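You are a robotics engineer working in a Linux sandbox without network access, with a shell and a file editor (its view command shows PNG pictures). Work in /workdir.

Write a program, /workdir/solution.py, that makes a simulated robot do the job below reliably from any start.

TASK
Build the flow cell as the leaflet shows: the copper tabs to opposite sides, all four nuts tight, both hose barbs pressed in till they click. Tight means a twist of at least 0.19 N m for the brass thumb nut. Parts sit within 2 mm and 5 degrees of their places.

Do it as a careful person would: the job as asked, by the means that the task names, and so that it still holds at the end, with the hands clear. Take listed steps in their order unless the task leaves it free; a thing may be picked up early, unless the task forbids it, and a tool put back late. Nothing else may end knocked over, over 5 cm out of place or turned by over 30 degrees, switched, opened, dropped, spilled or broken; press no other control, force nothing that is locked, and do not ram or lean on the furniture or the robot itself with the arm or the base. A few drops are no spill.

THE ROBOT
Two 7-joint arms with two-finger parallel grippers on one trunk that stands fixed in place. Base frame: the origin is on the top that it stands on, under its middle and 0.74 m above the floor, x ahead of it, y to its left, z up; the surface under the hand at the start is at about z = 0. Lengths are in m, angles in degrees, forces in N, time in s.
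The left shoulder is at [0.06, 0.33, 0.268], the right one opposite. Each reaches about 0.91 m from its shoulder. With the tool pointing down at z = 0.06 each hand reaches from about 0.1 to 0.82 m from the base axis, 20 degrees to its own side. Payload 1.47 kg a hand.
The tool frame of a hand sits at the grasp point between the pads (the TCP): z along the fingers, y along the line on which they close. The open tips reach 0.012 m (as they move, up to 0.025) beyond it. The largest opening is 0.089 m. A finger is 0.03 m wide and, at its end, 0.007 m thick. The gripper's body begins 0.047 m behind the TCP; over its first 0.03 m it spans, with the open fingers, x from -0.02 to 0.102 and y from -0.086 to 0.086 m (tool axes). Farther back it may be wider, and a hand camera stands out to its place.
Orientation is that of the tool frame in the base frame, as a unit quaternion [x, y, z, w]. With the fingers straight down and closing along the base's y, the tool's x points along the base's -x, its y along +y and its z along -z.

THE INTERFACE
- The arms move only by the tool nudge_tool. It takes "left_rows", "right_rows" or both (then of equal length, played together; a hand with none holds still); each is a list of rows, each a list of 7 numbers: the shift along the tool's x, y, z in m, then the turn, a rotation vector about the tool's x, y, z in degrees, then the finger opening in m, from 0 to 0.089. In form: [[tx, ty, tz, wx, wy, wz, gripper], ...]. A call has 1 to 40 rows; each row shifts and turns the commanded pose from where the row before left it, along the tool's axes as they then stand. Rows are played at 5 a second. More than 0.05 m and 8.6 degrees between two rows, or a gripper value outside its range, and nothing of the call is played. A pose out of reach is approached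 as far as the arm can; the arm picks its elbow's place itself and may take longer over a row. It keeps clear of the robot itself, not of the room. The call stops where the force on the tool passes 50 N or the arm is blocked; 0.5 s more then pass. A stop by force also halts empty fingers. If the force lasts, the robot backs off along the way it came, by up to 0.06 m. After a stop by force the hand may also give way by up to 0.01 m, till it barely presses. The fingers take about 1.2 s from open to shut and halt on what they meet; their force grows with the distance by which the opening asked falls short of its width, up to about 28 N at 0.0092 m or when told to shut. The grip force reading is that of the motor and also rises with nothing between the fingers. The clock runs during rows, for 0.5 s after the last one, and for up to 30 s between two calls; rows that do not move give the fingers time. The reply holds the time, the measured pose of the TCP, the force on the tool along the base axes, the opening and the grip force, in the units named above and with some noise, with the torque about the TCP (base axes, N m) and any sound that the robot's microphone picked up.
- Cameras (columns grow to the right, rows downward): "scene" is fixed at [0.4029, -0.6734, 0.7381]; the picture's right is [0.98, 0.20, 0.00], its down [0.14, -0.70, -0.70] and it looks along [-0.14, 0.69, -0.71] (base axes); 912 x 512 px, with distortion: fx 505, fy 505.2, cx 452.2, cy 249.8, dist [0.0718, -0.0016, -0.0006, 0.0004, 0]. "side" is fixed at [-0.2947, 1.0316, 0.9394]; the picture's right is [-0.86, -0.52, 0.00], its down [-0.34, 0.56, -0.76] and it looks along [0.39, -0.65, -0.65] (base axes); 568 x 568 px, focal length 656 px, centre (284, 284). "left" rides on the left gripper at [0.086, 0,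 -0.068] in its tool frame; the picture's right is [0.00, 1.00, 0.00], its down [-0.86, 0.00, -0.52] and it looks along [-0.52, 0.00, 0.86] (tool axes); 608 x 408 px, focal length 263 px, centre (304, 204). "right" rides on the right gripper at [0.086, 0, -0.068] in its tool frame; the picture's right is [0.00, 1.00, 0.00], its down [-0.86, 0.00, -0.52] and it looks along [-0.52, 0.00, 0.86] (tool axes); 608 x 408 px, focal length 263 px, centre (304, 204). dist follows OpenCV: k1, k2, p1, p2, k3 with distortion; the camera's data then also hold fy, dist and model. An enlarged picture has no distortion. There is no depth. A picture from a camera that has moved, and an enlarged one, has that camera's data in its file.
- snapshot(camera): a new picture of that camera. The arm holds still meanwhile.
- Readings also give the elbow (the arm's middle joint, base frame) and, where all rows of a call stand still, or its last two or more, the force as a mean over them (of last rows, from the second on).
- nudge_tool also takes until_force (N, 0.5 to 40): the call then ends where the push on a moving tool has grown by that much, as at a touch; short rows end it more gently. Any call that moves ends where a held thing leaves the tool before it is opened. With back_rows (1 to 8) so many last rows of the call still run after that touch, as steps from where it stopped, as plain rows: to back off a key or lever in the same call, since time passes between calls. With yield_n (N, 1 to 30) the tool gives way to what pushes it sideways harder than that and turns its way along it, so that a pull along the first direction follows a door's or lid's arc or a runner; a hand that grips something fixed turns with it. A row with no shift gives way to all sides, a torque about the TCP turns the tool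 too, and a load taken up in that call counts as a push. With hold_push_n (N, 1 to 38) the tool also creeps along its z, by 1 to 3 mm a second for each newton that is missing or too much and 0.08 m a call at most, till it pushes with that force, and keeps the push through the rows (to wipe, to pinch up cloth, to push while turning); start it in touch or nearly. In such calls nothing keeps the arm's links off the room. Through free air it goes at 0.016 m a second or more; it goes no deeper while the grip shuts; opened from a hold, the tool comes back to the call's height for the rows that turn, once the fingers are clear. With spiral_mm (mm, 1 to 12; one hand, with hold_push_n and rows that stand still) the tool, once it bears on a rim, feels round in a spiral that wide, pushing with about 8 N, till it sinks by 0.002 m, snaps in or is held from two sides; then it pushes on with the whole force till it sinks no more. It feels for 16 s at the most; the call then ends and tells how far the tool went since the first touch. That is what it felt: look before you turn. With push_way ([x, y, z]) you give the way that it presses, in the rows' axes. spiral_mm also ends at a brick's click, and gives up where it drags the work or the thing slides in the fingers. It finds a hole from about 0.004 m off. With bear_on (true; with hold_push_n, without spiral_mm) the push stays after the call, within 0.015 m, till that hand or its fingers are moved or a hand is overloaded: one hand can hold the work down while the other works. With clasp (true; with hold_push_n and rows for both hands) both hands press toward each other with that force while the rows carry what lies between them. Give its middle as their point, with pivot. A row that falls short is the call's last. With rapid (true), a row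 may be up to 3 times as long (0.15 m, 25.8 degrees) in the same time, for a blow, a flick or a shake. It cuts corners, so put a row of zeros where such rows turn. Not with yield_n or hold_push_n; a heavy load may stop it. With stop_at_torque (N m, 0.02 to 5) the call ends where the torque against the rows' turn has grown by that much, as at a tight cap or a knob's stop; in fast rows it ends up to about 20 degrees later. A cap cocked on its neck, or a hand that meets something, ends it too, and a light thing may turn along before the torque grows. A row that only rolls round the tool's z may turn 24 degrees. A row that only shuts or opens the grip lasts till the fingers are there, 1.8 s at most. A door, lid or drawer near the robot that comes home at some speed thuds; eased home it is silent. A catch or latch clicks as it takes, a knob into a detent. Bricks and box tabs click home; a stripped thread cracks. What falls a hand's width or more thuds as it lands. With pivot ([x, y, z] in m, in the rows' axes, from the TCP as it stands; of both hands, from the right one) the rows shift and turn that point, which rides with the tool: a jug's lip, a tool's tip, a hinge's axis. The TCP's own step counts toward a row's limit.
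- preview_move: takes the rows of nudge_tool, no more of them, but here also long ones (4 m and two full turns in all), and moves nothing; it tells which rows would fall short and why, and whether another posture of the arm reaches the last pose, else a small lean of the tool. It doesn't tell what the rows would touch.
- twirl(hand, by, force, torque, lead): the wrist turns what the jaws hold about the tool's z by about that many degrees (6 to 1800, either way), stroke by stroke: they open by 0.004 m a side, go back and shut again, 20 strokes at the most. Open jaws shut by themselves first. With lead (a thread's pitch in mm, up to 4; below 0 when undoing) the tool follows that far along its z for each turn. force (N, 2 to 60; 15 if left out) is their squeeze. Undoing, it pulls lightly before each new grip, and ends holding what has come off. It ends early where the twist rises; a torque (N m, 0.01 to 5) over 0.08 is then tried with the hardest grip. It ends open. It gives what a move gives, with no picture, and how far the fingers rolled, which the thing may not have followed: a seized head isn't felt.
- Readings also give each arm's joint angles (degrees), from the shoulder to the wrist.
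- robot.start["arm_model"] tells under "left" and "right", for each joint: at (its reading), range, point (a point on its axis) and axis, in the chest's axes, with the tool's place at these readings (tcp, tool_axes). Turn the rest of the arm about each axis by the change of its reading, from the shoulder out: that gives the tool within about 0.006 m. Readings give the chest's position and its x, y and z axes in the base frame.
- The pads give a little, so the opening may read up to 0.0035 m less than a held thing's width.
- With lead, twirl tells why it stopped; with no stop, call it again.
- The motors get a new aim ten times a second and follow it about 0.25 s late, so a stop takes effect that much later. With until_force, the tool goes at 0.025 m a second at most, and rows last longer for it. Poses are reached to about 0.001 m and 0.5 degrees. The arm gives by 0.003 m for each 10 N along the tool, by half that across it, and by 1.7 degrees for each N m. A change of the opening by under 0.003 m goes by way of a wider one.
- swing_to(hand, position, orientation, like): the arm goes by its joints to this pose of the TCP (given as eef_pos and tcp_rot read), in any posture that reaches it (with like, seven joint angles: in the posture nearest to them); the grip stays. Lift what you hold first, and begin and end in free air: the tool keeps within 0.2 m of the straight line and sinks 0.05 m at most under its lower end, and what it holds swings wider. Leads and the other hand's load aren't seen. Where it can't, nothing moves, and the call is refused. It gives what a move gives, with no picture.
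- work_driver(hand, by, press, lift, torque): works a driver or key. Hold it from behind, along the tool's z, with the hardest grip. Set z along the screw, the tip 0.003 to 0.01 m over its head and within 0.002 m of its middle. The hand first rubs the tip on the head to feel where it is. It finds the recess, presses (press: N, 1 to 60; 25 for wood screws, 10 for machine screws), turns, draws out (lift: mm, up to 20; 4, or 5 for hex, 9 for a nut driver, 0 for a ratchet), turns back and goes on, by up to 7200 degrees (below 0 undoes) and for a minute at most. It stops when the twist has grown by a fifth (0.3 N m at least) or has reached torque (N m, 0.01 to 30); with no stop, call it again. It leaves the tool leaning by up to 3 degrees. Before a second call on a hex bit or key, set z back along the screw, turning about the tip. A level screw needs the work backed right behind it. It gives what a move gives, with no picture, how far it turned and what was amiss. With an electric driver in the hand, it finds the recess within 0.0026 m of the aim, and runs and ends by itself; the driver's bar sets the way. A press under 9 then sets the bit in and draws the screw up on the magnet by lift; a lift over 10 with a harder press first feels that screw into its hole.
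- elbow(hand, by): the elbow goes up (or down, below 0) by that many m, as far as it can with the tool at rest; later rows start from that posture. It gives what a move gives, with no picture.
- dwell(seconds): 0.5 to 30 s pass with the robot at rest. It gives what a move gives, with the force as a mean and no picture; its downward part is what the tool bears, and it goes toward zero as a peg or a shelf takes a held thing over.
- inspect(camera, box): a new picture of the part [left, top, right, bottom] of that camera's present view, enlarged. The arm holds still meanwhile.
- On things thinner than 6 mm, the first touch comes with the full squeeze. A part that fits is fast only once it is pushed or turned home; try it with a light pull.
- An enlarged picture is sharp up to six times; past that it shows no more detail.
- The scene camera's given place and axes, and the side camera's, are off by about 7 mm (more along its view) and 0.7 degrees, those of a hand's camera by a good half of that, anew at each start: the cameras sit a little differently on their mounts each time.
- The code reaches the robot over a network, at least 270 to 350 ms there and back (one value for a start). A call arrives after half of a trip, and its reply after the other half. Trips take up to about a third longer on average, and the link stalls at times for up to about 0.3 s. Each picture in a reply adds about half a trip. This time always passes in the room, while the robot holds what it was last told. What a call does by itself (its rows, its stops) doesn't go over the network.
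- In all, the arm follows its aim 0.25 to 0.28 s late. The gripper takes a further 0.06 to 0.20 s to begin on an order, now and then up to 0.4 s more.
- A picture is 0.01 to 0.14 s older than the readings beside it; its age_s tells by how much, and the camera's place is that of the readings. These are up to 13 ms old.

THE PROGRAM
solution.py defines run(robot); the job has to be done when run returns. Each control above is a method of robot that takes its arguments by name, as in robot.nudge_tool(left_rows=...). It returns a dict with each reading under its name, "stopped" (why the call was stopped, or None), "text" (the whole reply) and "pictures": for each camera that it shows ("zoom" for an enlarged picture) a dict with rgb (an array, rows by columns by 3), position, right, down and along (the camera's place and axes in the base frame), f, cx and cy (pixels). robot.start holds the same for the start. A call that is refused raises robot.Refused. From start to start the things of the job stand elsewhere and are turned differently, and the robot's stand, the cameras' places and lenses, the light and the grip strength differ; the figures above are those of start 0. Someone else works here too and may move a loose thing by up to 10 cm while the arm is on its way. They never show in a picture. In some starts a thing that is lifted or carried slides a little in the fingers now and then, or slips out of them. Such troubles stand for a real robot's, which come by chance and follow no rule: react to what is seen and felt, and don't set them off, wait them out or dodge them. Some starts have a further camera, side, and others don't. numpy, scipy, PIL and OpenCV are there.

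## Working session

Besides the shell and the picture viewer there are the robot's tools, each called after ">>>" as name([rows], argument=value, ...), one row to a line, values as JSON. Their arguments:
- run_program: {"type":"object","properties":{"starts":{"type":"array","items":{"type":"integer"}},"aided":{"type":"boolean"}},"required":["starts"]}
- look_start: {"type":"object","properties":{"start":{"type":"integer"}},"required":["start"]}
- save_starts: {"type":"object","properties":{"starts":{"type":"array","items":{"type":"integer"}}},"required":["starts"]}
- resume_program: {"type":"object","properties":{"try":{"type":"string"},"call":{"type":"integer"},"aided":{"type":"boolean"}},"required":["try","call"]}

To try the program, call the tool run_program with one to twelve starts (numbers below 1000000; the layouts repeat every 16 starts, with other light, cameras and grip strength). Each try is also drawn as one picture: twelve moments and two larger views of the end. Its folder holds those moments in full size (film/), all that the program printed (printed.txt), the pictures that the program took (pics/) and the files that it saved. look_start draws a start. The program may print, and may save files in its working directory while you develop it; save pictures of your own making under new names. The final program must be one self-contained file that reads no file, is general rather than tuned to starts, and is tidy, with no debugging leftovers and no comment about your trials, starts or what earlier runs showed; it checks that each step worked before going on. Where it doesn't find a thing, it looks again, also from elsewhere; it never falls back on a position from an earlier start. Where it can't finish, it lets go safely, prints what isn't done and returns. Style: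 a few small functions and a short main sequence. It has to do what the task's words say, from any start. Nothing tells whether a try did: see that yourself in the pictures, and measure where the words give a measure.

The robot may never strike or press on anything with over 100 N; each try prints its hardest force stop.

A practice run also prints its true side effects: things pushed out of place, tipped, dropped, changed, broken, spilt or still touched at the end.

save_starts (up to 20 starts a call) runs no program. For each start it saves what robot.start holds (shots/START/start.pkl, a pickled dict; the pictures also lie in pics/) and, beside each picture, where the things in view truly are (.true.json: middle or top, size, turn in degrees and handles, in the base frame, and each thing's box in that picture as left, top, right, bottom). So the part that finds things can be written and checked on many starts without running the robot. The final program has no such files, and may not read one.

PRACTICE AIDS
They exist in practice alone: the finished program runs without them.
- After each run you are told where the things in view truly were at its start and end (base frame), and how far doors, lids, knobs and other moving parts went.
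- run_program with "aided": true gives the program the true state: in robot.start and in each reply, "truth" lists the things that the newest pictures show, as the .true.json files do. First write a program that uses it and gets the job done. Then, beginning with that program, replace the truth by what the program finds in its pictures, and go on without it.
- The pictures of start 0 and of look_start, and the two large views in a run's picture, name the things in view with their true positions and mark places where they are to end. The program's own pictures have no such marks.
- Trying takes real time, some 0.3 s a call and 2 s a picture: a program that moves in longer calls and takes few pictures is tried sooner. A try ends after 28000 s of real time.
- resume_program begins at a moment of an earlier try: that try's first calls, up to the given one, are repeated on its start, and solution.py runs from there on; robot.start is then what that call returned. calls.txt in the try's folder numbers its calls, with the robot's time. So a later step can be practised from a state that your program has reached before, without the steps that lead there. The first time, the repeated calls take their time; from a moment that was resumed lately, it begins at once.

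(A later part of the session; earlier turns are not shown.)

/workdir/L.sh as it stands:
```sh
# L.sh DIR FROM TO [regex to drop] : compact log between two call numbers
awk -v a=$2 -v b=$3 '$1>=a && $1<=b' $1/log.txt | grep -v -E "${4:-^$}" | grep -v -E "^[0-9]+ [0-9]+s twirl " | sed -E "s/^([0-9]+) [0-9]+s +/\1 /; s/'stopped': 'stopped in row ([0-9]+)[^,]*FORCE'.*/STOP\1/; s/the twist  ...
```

```bash
cd /workdir && W=190 sh L.sh runs/023_start2 471 632 'sighted|preview'
```

```text
471 mark (310.3 280.7 -0.0 y90.0 t0.0) 0.623
471 cell end plate (0.2 -0.7 64.6 y-0.0 t0.3) 0.890 moved 1.890
471 ==== washer (187.5 77.5 0.0 y0.0 t0.0)
473 l nudge 23 (195.3 617.3 347.9 y64.9 t0.2) F [ 0.5 -0.7 -0.5] w39.6/0 J [-67 -31 1 126 1 85 -1] 
474 r elbow 0 {'by': 0.2} (193.3 -619.6 346.5 y-65.0 t0.3) F [0.3 0.5 1.1] w88.8/0 
476 r nudge 25 (228.6 6.2 151.1 y-60.0 t11.0) F [-0.1 -0.1 0.5] w88.8/0 J [-90 18 149 148 0 41 120] 
480 r nudge 14 (265.6 102.6 154.3 y20.0 t10.9) F [-0.5 -0.7 -0.6] w88.8/0 J [-86 -15 145 113 17 65 30] 
482 measured [[(187.8 76.2 0.2 y132.8 t0.0) 0.963 washer] [(175.9 79.4 -9.8 y-13.9 t46.5) 0.432 barb]]
482 plan right (0.0 0.0 26.0 y150.0 t0.0) (187.8 76.2 26.2 y-77.2 t0.0)
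484 r nudge 16 (186.9 76.2 101.8 y-77.2 t0.3) F [ 0. -0.2 0.3] w26.6/0 J [-70 -4 143 136 4 41 147] 
485 hover (188.0 76.2 0.5 y132.8 t0.1) 1.000
486 r nudge 3 (188.4 74.6 52.2 y-77.2 t0.3) F [ 0.1 -0.2 -0.4] w26.6/0 
487 r nudge 6 {uf4} (188.2 76.4 32.6 y-77.2 t0.1) F [-0.9 0. 0.3] w26.6/0 J [-74 -16 148 138 17 30 138] 
488 r nudge 7 {uf4} (188.8 76.5 25.2 y-77.2 t0.1) F [0. 0. 0.3] w26.6/0 J [-74 -17 148 138 18 29 136] {STOP7
488 early -1.019
489 r nudge 2 (188.8 76.5 25.3 y-77.2 t0.1) F [ 0.1 -0.5 0.9] w16.1/24 
490 r nudge 4 (188.2 76.0 35.0 y-77.2 t0.1) F [-0.7 -0.3 0.2] w16.1/24 
491 r nudge 2 (189.3 76.2 60.8 y-77.3 t0.1) F [-0.1 -0.2 0. ] w16.1/24 
493 r nudge 11 (273.8 333.9 139.5 y-39.9 t0.1) F [-1.1 0.4 -1. ] w16.1/23 J [-96 -58 153 48 23 78 104] 
494 mark (310.8 279.3 -0.0 y90.0 t0.0) 0.842
494 cell washer (56.0 38.6 112.1 y80.2 t0.6) 0.981 moved 3.104
495 r nudge 3 {uf6} (278.4 330.8 128.2 y-39.9 t0.1) F [-0.1 0.2 -0.2] w16.1/24 
496 mark (310.6 279.4 -0.0 y89.9 t0.0) 0.867
496 cell washer (53.3 34.2 100.8 y80.3 t1.3) 0.981 moved 0.700
497 r nudge 2 (280.3 329.8 123.0 y-40.3 t0.1) F [-0.3 0.5 0.3] w16.1/24 
498 r nudge 2 (280.4 329.8 123.1 y-40.3 t0.1) F [0.2 0. 0.2] w16.1/24 
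499 r nudge 2 (280.1 329.8 124.6 y-40.3 t0.1) F [-0.6 -0.1 0.6] w16.1/24 
500 r nudge 9 {uf8} (279.5 330.9 120.4 y-40.3 t0.3) F [-0.9 -1.4 4.4] w16.1/23 J [-96 -58 152 52 24 75 103] 
500 entry (53.5 33.0 93.0 y79.9 t0.2) [0. 0.]
501 r nudge 2 {uf6} (279.1 330.0 125.8 y-39.9 t0.2) F [0. 0.4 0.3] w16.1/24 
502 mark (310.6 279.2 -0.0 y89.9 t0.0) 0.860
502 cell washer (52.5 33.5 99.2 y80.3 t0.6) 0.925 moved 0.869
503 r nudge 2 (278.9 330.5 121.3 y-39.9 t0.2) F [0.1 0.5 0.2] w16.1/24 
504 r nudge 2 (279.4 328.7 122.3 y-40.3 t0.2) F [-1.2 -0.3 -0.3] w16.1/24 
505 r nudge 2 (279.1 329.7 122.0 y-40.3 t0.2) F [-0.3 0.5 -0.3] w16.1/24 
506 r nudge 8 {uf8} (280.6 330.9 120.3 y-40.2 t0.1) F [-0.6 -0.8 4.5] w16.1/24 J [-95 -58 152 51 24 76 103] 
506 entry (53.4 31.9 93.7 y80.0 t0.1) [0. 0.]
507 r nudge 2 {uf6} (280.7 329.7 124.9 y-40.3 t0.2) F [ 0.1 -0.1 0.2] w16.1/24 
508 mark (310.6 279.5 -0.0 y89.9 t0.0) 0.908
508 cell washer (52.3 31.7 98.3 y79.9 t0.9) 0.939 moved 0.395
509 r nudge 2 (279.6 329.4 122.2 y-39.9 t0.2) F [ 0.5 -0.2 -0.3] w16.1/24 
510 r nudge 2 (279.5 330.8 122.2 y-39.9 t0.2) F [-0.6 -0.3 0.8] w16.1/24 
511 r nudge 8 {uf8} (279.5 330.9 120.5 y-40.4 t0.2) F [ 0.7 -2.2 6.6] w16.1/24 J [-95 -58 151 51 25 76 103] 
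511 entry (53.6 32.9 93.9 y79.8 t0.2) [0.8 0. ]
512 r nudge 2 {uf6} (277.9 331.2 125.3 y-40.4 t0.2) F [ 0. -0.6 0. ] w16.1/24 
513 mark (310.6 279.1 -0.0 y89.9 t0.0) 0.866
513 cell washer (54.0 34.9 98.3 y79.9 t1.1) 0.925 moved 0.546
514 r nudge 2 (279.5 328.8 124.0 y-40.4 t0.2) F [0.1 0. 0.1] w16.1/24 
515 r nudge 9 {uf8} (279.5 329.6 120.3 y-40.2 t0.3) F [-0.9 -0.4 5.5] w16.1/24 J [-94 -58 150 52 26 75 102] 
515 entry (52.6 33.2 93.3 y80.0 t0.3) [-0.8 0. ]
516 r nudge 2 {uf6} (278.4 328.1 125.3 y-40.4 t0.2) F [-0.2 -0.2 -0.2] w16.1/24 
517 mark (310.6 279.1 -0.0 y89.9 t0.0) 0.901
517 cell washer (50.9 34.4 98.1 y79.8 t0.8) 0.925 moved 0.226
518 r nudge 2 (279.2 329.3 122.3 y-39.9 t0.3) F [0.6 1. 0.4] w15.6/24 
519 r nudge 8 {uf8} (279.2 329.9 120.3 y-39.9 t0.1) F [-2.3 -1.2 6.1] w15.6/24 J [-94 -58 150 52 26 76 102] 
519 entry (52.8 33.6 93.1 y80.3 t0.1) [0. 0.8]
520 r nudge 2 {uf6} (280.2 328.5 125.7 y-40.4 t0.6) F [0.9 0.1 0.5] w15.6/24 
521 mark (310.9 279.2 -0.0 y89.9 t0.0) 0.894
521 cell washer (51.1 32.5 99.1 y79.9 t0.8) 0.979 moved 0.754
522 r nudge 2 (281.2 330.1 122.4 y-40.4 t0.6) F [-0.1 0.5 -0.1] w15.6/24 
523 r nudge 2 (280.3 329.9 122.5 y-40.4 t0.5) F [ 0.5 0.6 -1. ] w15.6/24 
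524 r nudge 8 {uf8} (281.0 330.5 120.2 y-40.2 t0.3) F [0.2 0.2 8.2] w15.6/24 J [-95 -59 150 50 26 77 102] 
524 entry (53.2 31.8 93.6 y80.0 t0.3) [ 0. -0.8]
524 TROUBLE putting in the washer it does not go in
525 r nudge 2 (281.0 330.5 120.2 y-40.2 t0.3) F [0.1 0.2 6.9] w15.6/24 
526 r nudge 3 (279.9 330.2 123.5 y-40.2 t0.7) F [ 0.4 0.7 -0.1] w15.6/24 
527 r nudge 2 (279.7 331.0 148.2 y-40.4 t0.7) F [ 0.6 0.8 -0.8] w15.6/24 
527 set down [2.743 (300.0 -50.0 0.0 y-150.0 t0.0)]
528 r elbow 0 {'by': 0.2} (279.3 331.2 148.1 y-40.2 t0.7) F [ 0.2 0.2 -0.5] w15.6/24 {'right hand out of reach, approached as far as the arm can': 'row 1'} 
530 r nudge 14 (302.1 -50.9 70.1 y-0.2 t0.8) F [ 0.2 -0.1 -0.6] w15.6/24 J [-84 3 133 149 -5 33 54] 
531 r nudge 11 {uf4} (303.7 -50.2 28.6 y-0.2 t0.5) F [-0.8 0.5 -0.1] w15.6/24 J [-88 -8 139 150 11 25 42] 
532 r nudge 7 {uf4} (303.9 -51.8 25.5 y-0.2 t0.5) F [-0.1 0.3 0.1] w15.6/23 J [-88 -8 139 150 12 24 40] {STOP6
533 r nudge 2 (303.4 -50.6 25.4 y-0.2 t0.5) F [-1. -0.8 0.6] w22.1/0 
534 r nudge 4 (303.5 -51.8 37.7 y-0.2 t0.5) F [ 0. -0.8 0.7] w22.1/0 
535 r nudge 2 (303.4 -52.5 78.8 y-0.2 t0.5) F [-0.1 0.4 -0.6] w22.1/0 
535 ==== washer (301.4 -51.5 -1.1 y-150.1 t0.2)
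537 r nudge 6 (386.1 -50.3 150.7 y0.3 t10.8) F [-0.2 0.8 -0.1] w88.8/0 J [-89 -7 126 124 14 62 28] 
541 r nudge 13 (317.0 31.2 154.7 y80.1 t11.2) F [0.4 0.1 0.8] w88.8/0 J [-82 -10 136 119 3 64 -27] 
543 measured [[(303.8 -51.7 0.4 y106.6 t0.0) 1.000 washer] [(298.1 -61.7 -4.7 y59.0 t47.0) 0.411 barb]]
543 plan right (0.0 0.0 26.0 y60.0 t0.0) (303.8 -51.7 26.4 y166.6 t0.0)
545 r nudge 14 (303.7 -50.0 101.2 y166.4 t0.2) F [ 0.5 0. -0.2] w26.1/0 J [-82 10 131 147 -11 40 -109] 
546 hover (303.4 -51.7 0.5 y106.6 t0.1) 0.963
547 r nudge 3 (304.3 -48.8 48.5 y166.4 t0.3) F [ 0.3 -0.4 -0.5] w26.1/0 
548 r nudge 6 {uf4} (304.5 -51.2 31.3 y166.4 t0.3) F [-0.4 -0.1 0. ] w26.1/0 J [-79 -8 130 149 15 26 -128] 
549 r nudge 6 {uf4} (303.5 -51.5 27.2 y166.4 t0.2) F [-0.5 0.7 0.2] w26.1/0 J [-79 -9 131 149 16 26 -130] 
549 early 0.838
550 r nudge 2 (303.4 -51.6 27.1 y166.4 t0.2) F [-0.6 -0.1 -0.1] w14.9/24 
551 r nudge 3 (303.4 -53.7 36.7 y166.4 t0.2) F [0.4 1. 0.4] w14.9/23 
552 r nudge 2 (303.5 -53.4 61.3 y166.4 t0.3) F [-1.2 0.2 -0.7] w14.9/24 
554 r nudge 28 (276.6 331.4 139.0 y-29.7 t0.4) F [ 0. -0.8 0.7] w14.9/24 J [-87 -64 125 48 48 84 85] 
555 mark (310.9 279.3 -0.0 y90.0 t0.0) 0.866
555 cell washer (53.6 35.8 110.4 y-179.6 t0.5) 0.956 moved 2.525
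556 r nudge 2 {uf6} (277.9 330.8 129.2 y-30.1 t0.4) F [-0.5 -0.8 0.1] w14.9/24 
557 mark (310.8 279.3 -0.0 y90.0 t0.0) 0.844
557 cell washer (53.2 35.0 99.9 y180.0 t0.7) 0.935 moved 0.954
558 r nudge 2 (279.0 331.0 125.8 y-30.1 t0.4) F [-0.3 -0.4 0.1] w14.9/24 
559 r nudge 2 (279.3 330.2 126.2 y-30.1 t0.4) F [0.4 0.2 0. ] w14.9/24 
560 r nudge 9 {uf8} (279.4 330.2 122.2 y-30.0 t0.5) F [0.1 1.4 4.2] w14.9/24 J [-85 -65 125 51 48 81 84] 
560 entry (52.7 33.5 92.9 y-179.9 t0.2) [0. 0.]
561 r nudge 2 {uf6} (280.1 330.0 128.2 y-30.1 t0.4) F [-0.6 0.1 0.2] w14.9/24 
562 mark (310.7 279.5 -0.0 y90.3 t0.0) 0.759
562 cell washer (52.5 32.4 99.0 y179.7 t1.0) 0.978 moved 0.219
563 r nudge 2 (279.1 330.7 125.1 y-30.1 t0.4) F [-0.1 -0.8 -0.5] w14.9/24 
564 r nudge 2 (279.3 329.6 126.5 y-29.5 t0.4) F [-0.3 0.1 -0.3] w14.9/24 
565 r nudge 9 {uf8} (279.4 329.5 122.1 y-29.5 t0.5) F [-1.1 -1.7 6.6] w14.9/24 J [-85 -65 125 52 49 82 84] 
565 entry (52.1 33.2 92.9 y-179.7 t0.2) [0. 0.]
566 r nudge 2 {uf6} (278.6 330.2 128.1 y-30.1 t0.3) F [ 0.1 -0.2 0.1] w14.9/24 
567 mark (310.6 279.6 -0.0 y90.2 t0.0) 0.874
567 cell washer (52.7 33.9 98.6 y179.9 t0.9) 0.978 moved 0.404
568 r nudge 2 (278.6 331.3 125.4 y-30.1 t0.3) F [0.1 0.7 0. ] w14.9/24 
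569 r nudge 2 (279.2 330.3 125.2 y-30.1 t0.3) F [-0.4 0.7 0. ] w14.9/24 
570 r nudge 8 {uf8} (279.1 330.3 122.0 y-30.0 t0.5) F [-0.9 0.7 6.1] w14.9/24 J [-85 -65 125 51 49 82 84] 
570 entry (52.9 33.4 92.5 y180.0 t0.3) [0.8 0. ]
571 r nudge 2 {uf6} (278.6 328.0 128.2 y-30.1 t0.3) F [-0.7 -0.6 -0.6] w14.9/25 
572 mark (310.5 279.4 -0.0 y90.3 t0.0) 0.846
572 cell washer (50.5 34.2 98.8 y179.8 t0.6) 0.957 moved 0.609
573 r nudge 2 (279.4 328.0 124.8 y-29.5 t0.4) F [0.3 0.5 0.5] w14.9/24 
574 r nudge 2 (280.5 330.2 125.4 y-29.5 t0.4) F [ 0.2 -0.7 0.2] w14.9/24 
575 r nudge 2 (279.9 328.5 125.6 y-30.1 t0.4) F [-0.9 1. 0.8] w14.9/24 
576 r nudge 8 {uf8} (279.1 329.6 122.2 y-30.0 t0.3) F [-0.2 -1.7 5.6] w14.9/23 J [-85 -65 124 51 49 82 85] 
576 entry (52.1 33.7 92.8 y179.9 t0.1) [-0.8 0. ]
577 r nudge 2 {uf6} (279.4 329.8 127.2 y-30.0 t0.2) F [-0.6 0.6 -0.7] w14.9/24 
578 mark (310.7 279.4 -0.0 y90.1 t0.0) 0.860
578 cell washer (52.2 33.6 97.7 y-179.8 t0.6) 0.935 moved 0.273
579 r nudge 2 (278.2 330.3 124.9 y-30.0 t0.2) F [-0.1 0.3 -0.4] w14.9/24 
580 r nudge 2 (279.6 330.5 125.7 y-30.0 t0.2) F [ 0.4 -0.1 0.1] w14.9/24 
581 r nudge 2 (279.7 329.5 124.4 y-30.0 t0.2) F [-0.4 -0.8 -0.1] w14.9/24 
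582 r nudge 8 {uf8} (279.7 330.3 122.1 y-30.4 t0.2) F [0.6 0.8 3.4] w14.9/24 J [-86 -66 124 49 49 83 85] 
582 entry (52.6 33.3 92.6 y179.8 t0.2) [0. 0.8]
583 r nudge 2 {uf6} (280.5 330.4 128.6 y-30.4 t0.2) F [ 0.9 -0.4 0.2] w14.9/24 
584 mark (310.5 279.9 -0.0 y90.4 t0.0) 0.723
584 cell washer (52.3 32.0 99.7 y179.5 t1.1) 0.957 moved 0.626
585 r nudge 2 (279.3 331.2 124.3 y-29.9 t0.2) F [-1. 0.1 -0.5] w14.9/24 
586 r nudge 2 (279.2 331.3 125.4 y-29.9 t0.2) F [-0.2 0.6 -0.6] w14.9/24 
587 r nudge 2 (279.4 330.5 125.4 y-29.9 t0.2) F [0.8 0.2 0.3] w14.9/24 
588 r nudge 8 {uf8} (280.4 329.3 122.1 y-29.8 t0.1) F [-0.1 -0.4 5.3] w14.9/24 J [-87 -64 127 50 46 82 85] 
588 entry (51.3 32.1 93.2 y-179.9 t0.3) [ 0. -0.8]
588 TROUBLE putting in the washer it does not go in
589 r nudge 2 (280.4 329.3 122.1 y-29.8 t0.1) F [-0.2 0.2 5.2] w14.9/24 
590 r nudge 3 (282.0 329.3 128.3 y-29.9 t0.2) F [ 0.1 -0.8 -0.9] w14.9/24 
591 r nudge 2 (281.6 327.3 153.7 y-29.9 t0.2) F [ 0. -0.3 0.3] w14.9/24 
591 set down [2.761 (300.0 -50.0 0.0 y60.0 t0.0)]
592 r elbow 0 {'by': 0.2} (281.4 327.2 153.8 y-29.9 t0.2) F [ 0.2 -0.1 -0.5] w14.9/24 {'right hand out of reach, approached as far as the arm can': 'row 1'} 
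594 r nudge 22 (298.3 -46.0 69.6 y119.6 t0.3) F [ 0.2 0.3 -0.5] w14.9/24 J [-91 2 141 149 -3 33 -68] 
595 r nudge 11 {uf4} (298.8 -46.9 31.2 y119.9 t0.0) F [ 0.2 -0.2 -0.2] w14.9/24 J [-90 -7 142 150 10 26 -77] 
596 r nudge 7 {uf4} (299.8 -46.5 27.2 y119.9 t0.0) F [-0.5 -0.4 -0.1] w14.9/24 J [-91 -8 142 149 12 25 -79] {STOP7
597 r nudge 2 (299.7 -46.5 27.1 y119.9 t0.0) F [-1. -0.3 0.5] w22.1/0 
598 r nudge 4 (299.5 -46.3 39.6 y119.9 t0.0) F [-0.3 -0.9 -0.1] w22.1/0 
599 r nudge 2 (300.1 -46.4 79.3 y119.9 t0.1) F [-0.1 0.4 -0.4] w22.1/0 
599 ==== washer (301.0 -49.1 -1.7 y60.2 t0.2)
601 r nudge 6 (260.7 25.3 150.8 y120.0 t10.9) F [ 0.1 -0.2 0.8] w88.5/0 J [-79 2 144 131 -12 57 -48] 
605 r nudge 13 (360.9 7.9 154.2 y40.1 t11.0) F [-0.3 -0.3 0.5] w88.5/0 J [-94 -13 139 116 10 66 0] 
607 measured [[(300.0 -47.2 0.0 y100.7 t0.0) 0.972 washer] [(300.3 -63.6 -7.0 y92.7 t64.1) 0.415 barb]]
607 plan right (0.0 0.0 26.0 y60.0 t0.0) (300.0 -47.2 26.0 y160.7 t0.0)
609 r nudge 19 (300.3 -48.6 100.8 y160.7 t0.2) F [ 0.1 0.2 -0.4] w25.8/0 J [-86 9 135 148 -11 40 -103] 
610 hover (299.5 -46.9 0.2 y100.7 t0.1) 1.000
611 r nudge 3 (300.4 -48.0 49.1 y160.7 t0.2) F [-0.2 0.4 0.3] w25.8/0 
612 r nudge 6 {uf4} (300.6 -47.2 30.5 y160.5 t0.2) F [ 0.7 1. -0.2] w25.8/0 J [-87 -7 138 149 11 25 -119] 
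613 r nudge 6 {uf4} (300.7 -46.4 25.7 y160.7 t0.3) F [ 0.4 0. -0.1] w25.8/0 J [-88 -9 139 149 14 25 -121] 
613 early -0.316
614 r nudge 2 (300.7 -46.4 25.7 y160.7 t0.3) F [-0.9 0.7 -0.6] w14.5/24 
615 r nudge 4 (299.9 -46.3 36.5 y160.7 t0.3) F [-0.2 0.2 0.3] w14.5/24 
616 r nudge 2 (299.6 -48.1 60.5 y160.7 t0.4) F [-0.5 0. 0.2] w14.5/24 
618 r nudge 21 (275.3 332.1 138.7 y30.5 t0.0) F [ 0.8 0.2 -0.2] w14.5/24 J [-90 -61 137 48 37 81 28] 
619 mark (310.4 279.6 -0.0 y90.1 t0.0) 0.706
619 cell washer (52.2 35.8 112.5 y-119.6 t0.8) 0.974 moved 1.348
620 r nudge 3 {uf6} (277.7 334.1 127.4 y30.1 t0.2) F [ 0.2 0.6 -0.4] w14.5/25 
621 mark (310.5 279.7 -0.0 y90.1 t0.0) 0.707
621 cell washer (54.4 33.4 101.5 y-120.0 t0.9) 1.000 moved 0.370
622 r nudge 2 (278.8 332.8 122.9 y30.1 t0.2) F [ 0.6 -0.1 -0.2] w14.5/25 
623 r nudge 2 (277.9 332.6 122.8 y30.1 t0.2) F [ 0.4 -0.2 -0.4] w14.5/24 
624 r nudge 9 {uf8} (277.2 331.3 115.7 y30.1 t0.2) F [0. 2.1 0. ] w14.5/24 J [-89 -62 137 52 38 78 28] 
624 entry (51.6 33.9 89.8 y-120.0 t0.0) [0. 0.]
625 r nudge 5 {uf10} (277.2 332.1 106.0 y30.1 t0.1) F [-1.7 -1.6 1. ] w14.5/24 J [-89 -62 137 52 38 77 28] 
626 r nudge 10 {uf5} (277.1 332.3 101.6 y30.0 t0.2) F [-0.9 -1.4 0.2] w14.5/24 J [-89 -63 137 52 39 77 28] {STOP9
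626 seated (52.6 34.0 75.7 y-120.1 t0.0) False
627 r nudge 2 (278.0 332.5 101.7 y30.0 t0.1) F [0.4 0.1 0.1] w22.0/0 
628 r nudge 4 (278.4 331.0 113.5 y30.0 t0.1) F [ 0.4 -0.7 -0.1] w22.0/0 
629 r nudge 2 (279.6 331.7 154.1 y30.0 t0.2) F [-1. 0.7 -0.1] w22.0/0 
630 mark (310.4 279.8 -0.0 y90.2 t0.0) 0.720
630 cell washer (53.0 33.0 75.8 y-120.0 t0.2) 0.778 moved 1.068
630 ==== washer (257.5 122.5 0.0 y0.0 t0.0)
631 r elbow 0 {'by': 0.2} (279.2 331.8 153.8 y30.1 t0.2) F [ 0. 0.5 -0.3] w22.0/0 {'right hand out of reach, approached as far as the arm can': 'row 1'} 
```

```bash
cd /workdir && ls runs/023_start2 | grep -v -E '^(d|k)[0-9]'; cat runs/023_start2/printed.txt | tail -30; ls runs/023_start2/film; ls runs/023_start2/pics | wc -l; tail -5 runs/023_start2/calls.txt | cut -c1-200; cat shots/0/pics/000_scene.true.json | head -c 1800; ls -la --time-style=full-iso runs/023_start*/log.txt runs/022_start*/log.txt
```

```text
calls.txt
film
film.png
log.txt
pics
printed.txt
solution.py
putting in the collector: it is not seen in its place
putting in the washer: it does not go in
putting in the washer: it does not go in
putting in the washer: it does not go in
putting in the nut: it does not go in
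putting in the nut: it does not go in
putting in the nut: it does not go in
putting in the nut: it is not seen in its place
putting in the nut: it has moved
turning a nut: it is not down (the twist at the wrist rose to the torque asked for)
turning a nut: it is not down (the twist at the wrist rose to the torque asked for)
turning a nut: the base is not made out
turning a nut: it is not down (the twist at the wrist rose to the torque asked for)
The flow cell is built.
00_0s.png
01_54s.png
02_164s.png
03_269s.png
04_448s.png
05_684s.png
06_1040s.png
07_1288s.png
08_1585s.png
09_1961s.png
10_2821s.png
11_3271s.png
690
1503 3260.3 s inspect
1504 3261.3 s preview_move
1505 3263.0 s nudge_tool
1506 3263.3 s preview_move
1507 3270.6 s nudge_tool
{"time_s": 0.0, "things": [{"name": "current collector", "centre": [0.458, 0.421, 0.016], "size": [0.118, 0.052, 0.003], "yaw": -2.0, "tilt": 0, "foot_top_z": [0.014, 0.017], "box": [535, 137, 584, 153]}, {"name": "graphite plate", "centre": [0.34, 0.547, 0.006], "size": [0.088, 0.052, 0.012], "yaw": 158.0, "tilt": 0, "foot_top_z": [0.0, 0.012], "box": [499, 106, 537, 129]}, {"name": "gasket", "centre": [0.438, 0.251, 0.015], "size": [0.088, 0.052, 0.002], "yaw": -2.0, "tilt": 0, "foot_top_z": [0.014, 0.017], "box": [525, 177, 567, 197]}, {"name": "membrane frame", "centre": [0.179, 0.512, 0.016], "size": [0.088, 0.052, 0.004], "yaw": 13.0, "tilt": 0, "foot_top_z": [0.014, 0.018], "box": [440, 109, 473, 121]}, {"name": "gasket", "centre": [0.237, 0.264, 0.015], "size": [0.088, 0.052, 0.002], "yaw": 13.0, "tilt": 0, "foot_top_z": [0.014, 0.017], "box": [441, 166, 479, 181]}, {"name": "graphite plate", "centre": [0.595, 0.442, 0.006], "size": [0.088, 0.052, 0.012], "yaw": -164.0, "tilt": 0, "foot_top_z": [0.0, 0.012], "box": [595, 141, 631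, 159]}, {"name": "current collector", "centre": [0.456, 0.336, 0.016], "size": [0.118, 0.052, 0.003], "yaw": -2.0, "tilt": 0, "foot_top_z": [0.014, 0.017], "box": [530, 156, 582, 175]}, {"name": "insulator plate", "centre": [0.198, 0.429, 0.017], "size": [0.088, 0.052, 0.005], "yaw": 13.0, "tilt": 0, "foot_top_z": [0.014, 0.019], "box": [440, 126, 475, 139]}, {"name": "end plate", "centre": [0.155, -0.167, 0.013], "size": [0.13, 0.09, 0.026], "yaw": 130.0, "tilt": 0, "foot_top_z": [0.0, 0.026], "box": [335, 281, 408, 354]}, {"name": "spring washer", "centre": [0.467, 0.172, 0.004], "size": [0.016, 0.016, 0.008], "yaw": -32.0, "tilt": 0, "foot_top_z": [0.0, 0.008], "box": [552, 211, 561, 219]}, {"name": "spring washer", "centre": [0.488,-rw-r--r-- 1 agent agent  53500 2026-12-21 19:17:51.896771034 +0000 runs/022_start0/log.txt
-rw-r--r-- 1 agent agent  59892 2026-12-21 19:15:09.664778319 +0000 runs/022_start11/log.txt
-rw-r--r-- 1 agent agent  61285 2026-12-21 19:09:11.000794426 +0000 runs/022_start3/log.txt
-rw-r--r-- 1 agent agent  71104 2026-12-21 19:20:41.390061151 +0000 runs/022_start5/log.txt
-rw-r--r-- 1 agent agent 138739 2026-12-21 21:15:13.480153521 +0000 runs/023_start0/log.txt
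-rw-r--r-- 1 agent agent 116836 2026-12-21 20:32:15.697408575 +0000 runs/023_start15/log.txt
-rw-r--r-- 1 agent agent 174519 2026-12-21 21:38:09.731482611 +0000 runs/023_start2/log.txt
-rw-r--r-- 1 agent agent  49627 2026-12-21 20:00:43.649828494 +0000 runs/023_start4/log.txt
-rw-r--r-- 1 agent agent 151836 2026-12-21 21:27:18.734778935 +0000 runs/023_start9/log.txt
```

```bash
cd /workdir && for s in 0 2 9 15; do echo "== $s"; grep -E "seated|cell (collector|graphite|gasket|membrane|insulator|end plate)" runs/023_start$s/log.txt | awk '/seated/{print; getline; print}' | head -18 | cut -c1-120; done
```

```text
== 0
122 228s seated (0.1 -0.0 21.0 y0.0 t0.2) False
126 233s cell collector (1.4 -0.2 20.1 y-0.1 t0.2) 0.826 moved 1.756
153 285s seated (0.2 -0.4 22.6 y0.1 t0.0) False
157 290s cell graphite (0.4 -0.1 21.1 y0.3 t0.4) 0.899 moved 1.246
189 354s seated (0.2 0.3 34.7 y-179.9 t0.0) False
193 359s cell gasket (-0.6 0.0 35.0 y-179.8 t0.4) 0.887 moved 1.603
222 409s seated (-0.2 0.1 38.8 y0.1 t0.2) False
226 414s cell membrane (-0.0 0.2 36.4 y0.2 t0.4) 0.899 moved 0.368
254 458s seated (0.1 0.3 43.5 y0.3 t0.0) False
258 462s cell gasket (0.2 0.0 39.6 y0.3 t0.7) 0.883 moved 0.894
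284 513s seated (-0.0 -0.2 43.4 y180.0 t0.1) False
288 518s cell graphite (-0.1 -0.2 42.6 y179.8 t0.4) 0.906 moved 0.527
316 560s seated (0.2 -0.1 55.7 y179.9 t0.1) False
320 565s cell collector (-0.1 -0.4 54.6 y-180.0 t0.2) 0.901 moved 0.767
346 610s seated (-0.0 -0.3 58.4 y179.7 t0.3) False
350 614s cell insulator (0.1 -0.1 57.7 y179.4 t0.3) 0.980 moved 0.298
380 669s seated (0.2 0.4 63.7 y-0.0 t0.2) False
384 673s cell end plate (-0.2 0.3 63.8 y-0.3 t0.4) 0.876 moved 0.894
== 2
205 405s seated (-0.3 -0.0 20.4 y0.2 t0.1) False
209 410s cell collector (0.9 0.1 20.8 y0.4 t0.4) 0.886 moved 2.127
250 484s seated (-0.5 -0.4 24.2 y0.1 t0.1) False
254 489s cell graphite (-0.7 -0.2 22.1 y0.3 t0.5) 0.812 moved 0.951
280 530s seated (-0.1 -0.6 36.7 y0.2 t0.1) False
284 534s cell gasket (-0.0 -0.1 34.1 y0.4 t0.1) 0.925 moved 0.322
311 583s seated (0.3 -0.4 37.4 y0.0 t0.0) False
315 587s cell membrane (0.7 -0.1 36.7 y0.2 t0.2) 0.899 moved 0.874
342 637s seated (0.4 -0.4 43.2 y179.7 t0.1) False
346 642s cell gasket (0.4 -0.1 40.2 y-179.8 t0.4) 0.907 moved 0.747
374 691s seated (-0.3 0.3 43.9 y-0.2 t0.4) False
378 696s cell graphite (-0.4 0.4 42.8 y-0.0 t0.3) 0.953 moved 0.835
404 737s seated (-0.2 0.1 55.8 y-180.0 t0.1) False
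408 741s cell collector (-0.8 0.2 55.3 y-179.9 t0.5) 0.906 moved 0.886
435 788s seated (0.4 -0.5 58.5 y180.0 t0.0) False
439 793s cell insulator (0.7 -0.2 58.3 y180.0 t0.2) 0.974 moved 0.674
467 840s seated (0.4 -0.9 64.8 y-0.1 t0.2) False
471 845s cell end plate (0.2 -0.7 64.6 y-0.0 t0.3) 0.890 moved 1.890
== 9
230 445s seated (-0.7 0.1 20.2 y0.1 t0.2) False
234 450s cell collector (0.0 -0.1 18.7 y0.5 t0.7) 0.960 moved 0.730
261 509s seated (0.0 -0.1 22.3 y-179.7 t0.0) False
265 514s cell graphite (0.0 -0.1 20.6 y-180.0 t0.4) 0.907 moved 1.421
294 562s seated (-0.0 0.2 35.5 y0.2 t0.3) False
298 567s cell gasket (0.2 -0.0 32.9 y0.6 t0.7) 0.883 moved 1.226
326 617s seated (0.2 -0.5 37.4 y180.0 t0.1) False
330 622s cell membrane (0.4 -0.5 35.5 y-179.9 t0.2) 0.886 moved 1.358
356 665s seated (0.4 -0.3 42.3 y179.8 t0.2) False
360 670s cell gasket (0.6 -0.2 39.7 y-179.9 t0.5) 0.921 moved 0.967
389 719s seated (-0.4 -0.3 42.2 y179.7 t0.0) False
393 724s cell graphite (-0.1 -0.3 41.8 y179.8 t0.3) 0.940 moved 1.262
418 771s seated (-0.1 -0.5 55.3 y179.9 t0.0) False
422 775s cell collector (0.3 -0.4 54.3 y-179.9 t0.2) 0.875 moved 0.964
450 824s seated (0.1 -0.2 59.4 y-0.3 t0.0) False
454 829s cell insulator (0.3 -0.0 58.3 y0.4 t0.1) 0.941 moved 0.883
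498 911s seated (-0.1 -0.7 64.6 y179.8 t0.3) False
502 915s cell end plate (-0.3 -0.7 63.4 y179.9 t0.8) 0.873 moved 0.723
== 15
245 468s seated (0.0 -0.1 19.1 y0.0 t0.1) False
249 473s cell collector (-0.8 -0.1 18.9 y0.1 t0.5) 0.913 moved 1.336
275 524s seated (-0.1 -0.3 22.2 y179.9 t0.2) False
279 529s cell graphite (-0.2 -0.3 20.8 y179.9 t0.3) 0.827 moved 1.278
306 573s seated (0.3 0.5 34.7 y-0.0 t0.1) False
310 578s cell gasket (0.3 0.2 33.6 y0.1 t0.4) 0.892 moved 0.709
337 626s seated (0.4 -0.5 38.2 y180.0 t0.1) False
341 631s cell membrane (0.5 -0.2 35.7 y-180.0 t0.1) 0.871 moved 1.055
371 678s seated (0.1 -0.3 41.4 y-179.7 t0.1) False
375 683s cell gasket (-0.1 -0.2 39.6 y-179.7 t0.4) 0.878 moved 1.009
401 731s seated (0.2 0.3 43.2 y179.9 t0.1) False
405 735s cell graphite (-0.0 0.3 42.2 y-179.9 t0.3) 0.847 moved 1.012
430 781s seated (-0.1 -0.2 56.2 y-180.0 t0.0) False
434 785s cell collector (-0.2 -0.2 54.4 y179.9 t0.6) 0.871 moved 0.649
461 827s seated (0.5 -0.1 59.3 y0.1 t0.2) False
465 832s cell insulator (0.5 -0.2 58.6 y0.0 t0.2) 0.821 moved 0.913
493 877s seated (0.2 0.3 64.4 y-0.2 t0.2) False
497 881s cell end plate (0.2 0.7 64.4 y0.1 t0.2) 0.859 moved 1.498
```

```bash
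cd /workdir && ls runs/023_start2/pics | head -12; ls runs/023_start2/pics | grep -c png; awk '{print $4}' runs/023_start2/calls.txt | sort | uniq -c; du -sh runs; df -h /workdir | tail -1; W=200 sh L.sh runs/023_start2 452 471 'sighted|preview'; W=200 sh L.sh runs/023_start2 1207 1426 'sighted|preview' | grep -E "twirl|TROUBLE|mark|cell" | head -80
```

```text
000_left.json
000_left.png
000_right.json
000_right.png
000_scene.json
000_scene.png
000_side.json
000_side.png
007_left.json
007_left.png
010_left.json
010_left.png
345
     20 elbow
    250 inspect
    918 nudge_tool
    200 preview_move
     91 snapshot
      7 swing_to
     21 twirl
1.8G	runs
/dev/vda        252G  3.4G   78G   5% /
452 l nudge 6 {uf4} (161.7 -64.5 43.6 y-160.0 t0.2) F [ 0.1 -0.2 -0.3] w43.3/0 J [27 13 47 142 -18 31 -72] 
453 l nudge 7 {uf4} (161.8 -63.8 37.9 y-160.0 t0.3) F [ 0.5 0.6 -0.5] w43.3/0 J [28 14 45 142 -20 30 -70] 
453 early 0.042
454 l nudge 2 (161.8 -63.8 38.1 y-160.0 t0.3) F [ 0.1 -1.1 1.2] w34.1/24 
455 l nudge 4 (160.8 -62.5 47.4 y-160.0 t0.3) F [-1.4 0.5 -4.6] w34.1/24 
456 l nudge 2 (160.5 -64.0 72.5 y-160.1 t0.4) F [ 0.8 -0.5 -4.9] w34.1/24 
458 l nudge 14 (308.9 279.1 150.9 y-90.4 t0.3) F [ 0.3 0.1 -4.3] w34.1/24 J [-4 -41 16 164 12 57 -89] 
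459 mark (310.0 280.6 0.0 y90.0 t0.0) 0.482
459 cell end plate (-2.1 0.8 113.7 y-0.5 t0.5) 0.904 moved 1.128
460 l nudge 3 {uf6} (311.3 280.0 137.8 y-90.0 t0.3) F [ 0. 0.3 -3.7] w34.1/24 
461 mark (309.9 280.9 -0.0 y90.0 t0.0) 0.474
461 cell end plate (-1.0 -1.5 100.4 y-0.1 t0.5) 0.906 moved 0.583
462 l nudge 2 (310.4 279.7 134.2 y-90.0 t0.2) F [-0.2 -0.3 -2.9] w34.1/24 
463 l nudge 2 (310.7 279.7 134.3 y-90.0 t0.3) F [ 0.1 -0.5 -4.5] w34.1/24 
464 l nudge 2 (310.2 280.8 133.9 y-90.0 t0.3) F [-0.2 0.5 -3.3] w34.1/24 
465 l nudge 8 {uf8} (310.9 281.5 126.8 y-90.0 t0.2) F [-0.7 -3.4 -2.6] w34.1/24 J [-4 -38 16 166 13 51 -89] 
465 entry (0.3 -1.1 89.4 y-0.1 t0.3) [0. 0.]
466 l nudge 9 {uf10} (311.1 281.4 103.4 y-90.0 t0.1) F [-0.7 -4.6 -3.5] w34.1/24 J [-3 -34 17 168 13 45 -89] 
467 l nudge 9 {uf5} (310.7 281.6 102.2 y-90.0 t0.1) F [-0.3 -4.5 -2.2] w34.1/23 J [-3 -33 17 168 13 45 -88] {STOP4
467 seated (0.4 -0.9 64.8 y-0.1 t0.2) False
468 l nudge 2 (310.8 281.5 102.1 y-90.0 t0.2) F [ 0. -0.9 1.2] w39.6/0 
469 l nudge 4 (310.3 281.3 113.5 y-90.0 t0.2) F [ 0.7 -0.8 0.6] w39.6/0 
470 l nudge 2 (310.9 282.9 153.5 y-90.0 t0.2) F [ 0.6 -0.4 -0.7] w39.6/0 
471 mark (310.3 280.7 -0.0 y90.0 t0.0) 0.623
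471 cell end plate (0.2 -0.7 64.6 y-0.0 t0.3) 0.890 moved 1.890
471 ==== washer (187.5 77.5 0.0 y0.0 t0.0)
1207 mark (310.5 279.7 -0.0 y89.8 t0.0) 0.770
1207 cell nut (52.3 -34.2 89.3 y-0.2 t0.6) 0.847 moved 1.177
1229 mark (310.7 280.3 0.0 y89.9 t0.0) 0.750
1229 cell nut (-54.3 32.4 110.8 y-119.7 t0.9) 0.789 moved 2.029
1231 mark (310.6 280.5 0.0 y89.9 t0.0) 0.716
1231 cell nut (-52.3 32.3 99.9 y-119.9 t0.3) 0.772 moved 0.549
1236 mark (310.6 280.4 0.0 y89.9 t0.0) 0.708
1236 cell nut (-52.1 33.4 99.5 y-120.0 t0.2) 0.772 moved 0.551
1240 mark (310.6 280.3 0.0 y89.9 t0.0) 0.723
1240 cell nut (-52.2 34.4 100.1 y-120.1 t0.1) 0.804 moved 0.264
1248 mark (310.2 280.4 0.0 y89.9 t0.0) 0.706
1248 cell nut (-52.4 32.8 87.8 y-119.9 t0.7) 0.797 moved 0.786
1257 mark (310.6 279.5 -0.0 y89.9 t0.0) 0.771
1257 cell nut (53.0 32.4 89.5 y0.1 t0.2) 0.741 moved 1.356
1260 r twirl 0 {'torque': 0.05} (276.9 332.2 120.2 y-79.9 t0.9) F [0.8 0.3 0.3] w38.4/0 {'fingers rolled': 1010.0, 'strokes': 7} 
1261 mark (308.5 285.4 -0.0 y89.9 t0.0) 0.950
1261 cell nut (45.8 31.0 86.1 y-3.7 t5.7) 0.729 moved 6.938
1263 r twirl 0 {'torque': 0.05} (276.8 331.8 117.8 y26.1 t1.0) F [-0.8 -0.6 0.5] w38.3/0 {'stopped': 'TWIST', 'fingers rolled': 655.0, 'strokes': 7} 
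1269 mark (309.6 281.2 -0.0 y90.3 t0.0) 0.701
1269 cell nut (-54.1 -33.7 87.8 y-0.0 t0.7) 0.847 moved 1.967
1272 r twirl 0 {'torque': 0.05} (343.2 228.0 117.7 y-100.7 t0.4) F [ 0.5 -0.1 -0.1] w38.8/0 {'fingers rolled': 1210.0, 'strokes': 7} 
1273 mark (309.9 280.2 -0.0 y89.9 t0.0) 0.834
1273 cell nut (-52.7 -33.3 85.7 y0.1 t1.2) 0.864 moved 1.361
1275 r twirl 0 {'torque': 0.05} (343.2 227.8 116.3 y33.5 t0.5) F [0.3 0.7 0.5] w38.6/0 {'stopped': 'TWIST', 'fingers rolled': 439.0, 'strokes': 5} 
1277 TROUBLE turning a nut it is not down (TWIST)
1280 mark (308.1 280.7 0.0 y90.1 t0.0) 0.625
1280 cell nut (-53.2 -34.6 83.0 y0.0 t1.2) 0.746 moved 2.234
1283 r twirl 0 {'torque': 0.05} (342.8 227.9 114.7 y59.2 t0.1) F [-0.1 0.5 0.2] w39.1/0 {'stopped': 'TWIST', 'fingers rolled': 1.0, 'strokes': 2} 
1290 mark (310.5 280.2 -0.0 y89.5 t0.0) 0.610
1290 cell nut (52.1 -32.7 88.3 y-0.3 t1.5) 0.831 moved 0.634
1293 l twirl 0 {'torque': 0.05} (343.4 332.1 116.1 y159.4 t0.5) F [ 0.5 -0.5 -0.5] w40.1/0 {'fingers rolled': 1130.0, 'strokes': 7} 
1294 mark (310.8 279.6 -0.0 y89.9 t0.0) 0.705
1294 cell nut (52.8 -33.1 85.6 y0.0 t1.8) 0.847 moved 0.565
1296 l twirl 0 {'torque': 0.05} (343.7 331.6 115.7 y-98.9 t0.5) F [-0.2 -0.9 -0.5] w38.7/0 {'fingers rolled': 440.0, 'strokes': 7} 
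1297 mark (306.1 276.8 0.0 y89.6 t0.0) 1.000
1297 cell nut (55.2 -37.3 84.7 y0.1 t0.4) 0.814 moved 4.943
1299 l twirl 0 {'torque': 0.05} (343.5 331.8 117.2 y-38.9 t0.1) F [-0.6 -0.5 -0.7] w38.6/0 {'stopped': 'TWIST', 'fingers rolled': 103.0, 'strokes': 4} 
1306 mark (299.1 280.8 0.0 y90.0 t0.0) 0.845
1306 cell nut (-53.0 28.8 91.3 y-7.5 t5.2) 0.254 moved 5.178
1309 r twirl 0 {'torque': 0.05} (264.5 229.9 122.1 y-8.3 t0.0) F [-0.4 0.3 -0.1] w38.5/0 {'stopped': 'TWIST', 'fingers rolled': 1.0, 'strokes': 2} 
1311 TROUBLE turning a nut it is not down (TWIST)
1314 mark (287.4 284.0 0.0 y87.6 t0.0) 0.032
1314 TROUBLE turning a nut the base is not made out
1331 mark (310.6 280.2 -0.0 y90.0 t0.0) 0.885
1331 cell nut (-51.3 33.8 87.1 y0.1 t1.6) 0.847 moved 1.939
1334 r twirl 0 {'torque': 0.05} (277.1 228.3 117.2 y-89.9 t0.8) F [0.6 0.7 0.5] w39.6/0 {'fingers rolled': 930.0, 'strokes': 6} 
1335 mark (310.6 280.5 -0.0 y90.0 t0.0) 0.705
1335 cell nut (-52.9 33.0 86.5 y0.2 t0.5) 0.797 moved 2.017
1337 r twirl 0 {'torque': 0.05} (276.8 228.3 116.4 y31.6 t0.9) F [-0.1 -0.2 0. ] w38.7/0 {'fingers rolled': 600.0, 'strokes': 8} 
1338 mark (310.4 281.2 -0.0 y89.9 t0.0) 1.000
1338 cell nut (-53.1 33.0 84.7 y0.1 t1.9) 0.746 moved 0.691
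1340 r twirl 0 {'torque': 0.05} (276.8 227.8 116.8 y-104.5 t0.3) F [-0.1 -0.4 -0.9] w38.3/0 {'stopped': 'TWIST', 'fingers rolled': 123.0, 'strokes': 3} 
1345 mark (310.6 279.7 -0.0 y89.9 t0.0) 0.764
1345 cell nut (52.9 32.6 84.7 y0.0 t0.3) 0.724 moved 0.874
1348 r twirl 0 {'torque': 0.25} (277.8 332.7 116.9 y58.4 t0.0) F [-0.7 0.7 0.3] w38.4/0 {'stopped': 'TWIST', 'fingers rolled': 27.0, 'strokes': 2} 
1350 TROUBLE turning a nut it is not down (TWIST)
1354 mark (310.6 278.9 -0.0 y90.1 t0.0) 1.000
1354 cell nut (53.1 33.1 83.8 y-0.1 t0.4) 0.729 moved 1.088
1357 r twirl 0 {'torque': 0.25} (277.2 332.2 115.5 y-35.6 t0.5) F [-0.4 0.8 0. ] w38.3/0 {'stopped': 'TWIST', 'fingers rolled': 1.0, 'strokes': 2} 
1363 mark (309.5 280.8 -0.0 y90.2 t0.0) 0.976
1363 cell nut (-53.3 -33.3 83.4 y-0.0 t0.9) 0.759 moved 0.981
1366 r twirl 0 {'torque': 0.25} (343.1 228.2 115.4 y167.1 t0.3) F [-0.5 0.2 -0.8] w39.4/0 {'stopped': 'TWIST', 'fingers rolled': 32.0, 'strokes': 2} 
1373 mark (309.1 280.0 -0.0 y90.8 t0.0) 0.788
1373 cell nut (51.4 -35.2 83.7 y0.0 t0.8) 0.814 moved 2.324
1376 l twirl 0 {'torque': 0.25} (343.4 332.3 115.4 y-81.1 t0.1) F [-0.5 0.5 0.1] w39.4/0 {'stopped': 'TWIST', 'fingers rolled': 42.0, 'strokes': 2} 
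1383 mark (310.6 280.2 -0.0 y89.9 t0.0) 0.931
1383 cell nut (-51.8 33.5 83.3 y0.2 t1.2) 0.763 moved 1.214
1386 r twirl 0 {'torque': 0.25} (277.4 227.8 114.0 y124.6 t0.6) F [ 0.4 -0.4 0.3] w39.7/0 {'stopped': 'TWIST', 'fingers rolled': 48.0, 'strokes': 2} 
1391 mark (311.0 278.9 -0.0 y90.2 t0.0) 1.000
1391 cell nut (53.7 33.9 82.6 y-0.1 t0.3) 0.776 moved 1.881
1394 r twirl 0 {'torque': 0.25} (278.5 331.2 114.7 y-36.7 t0.1) F [ 0.3 -0.5 0.2] w38.2/0 {'stopped': 'TWIST', 'fingers rolled': 2.0, 'strokes': 2} 
1400 mark (309.9 280.5 0.0 y90.2 t0.0) 0.803
1400 cell nut (-52.3 -32.7 83.7 y0.2 t0.4) 0.814 moved 0.613
1403 r twirl 0 {'torque': 0.25} (343.0 227.9 116.2 y-45.1 t0.2) F [ 0.1 -1.1 -0.1] w39.8/0 {'stopped': 'TWIST', 'fingers rolled': 1.0, 'strokes': 2} 
1410 mark (310.1 279.8 -0.0 y89.9 t0.0) 0.746
1410 cell nut (52.3 -32.7 83.0 y-0.2 t1.2) 0.793 moved 0.763
1413 l twirl 0 {'torque': 0.25} (343.5 331.9 115.1 y-21.9 t0.2) F [-0.8 -0.3 -0.4] w39.4/0 {'stopped': 'TWIST', 'fingers rolled': 21.0, 'strokes': 2} 
1421 mark (310.8 280.2 -0.0 y89.9 t0.0) 0.897
1421 cell nut (-51.3 33.8 82.5 y0.1 t1.3) 0.814 moved 1.412
1424 r twirl 0 {'torque': 0.25} (277.0 228.3 114.9 y-87.7 t0.5) F [ 0.2 0. -0.1] w38.4/0 {'stopped': 'TWIST', 'fingers rolled': 26.0, 'strokes': 2} 
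```

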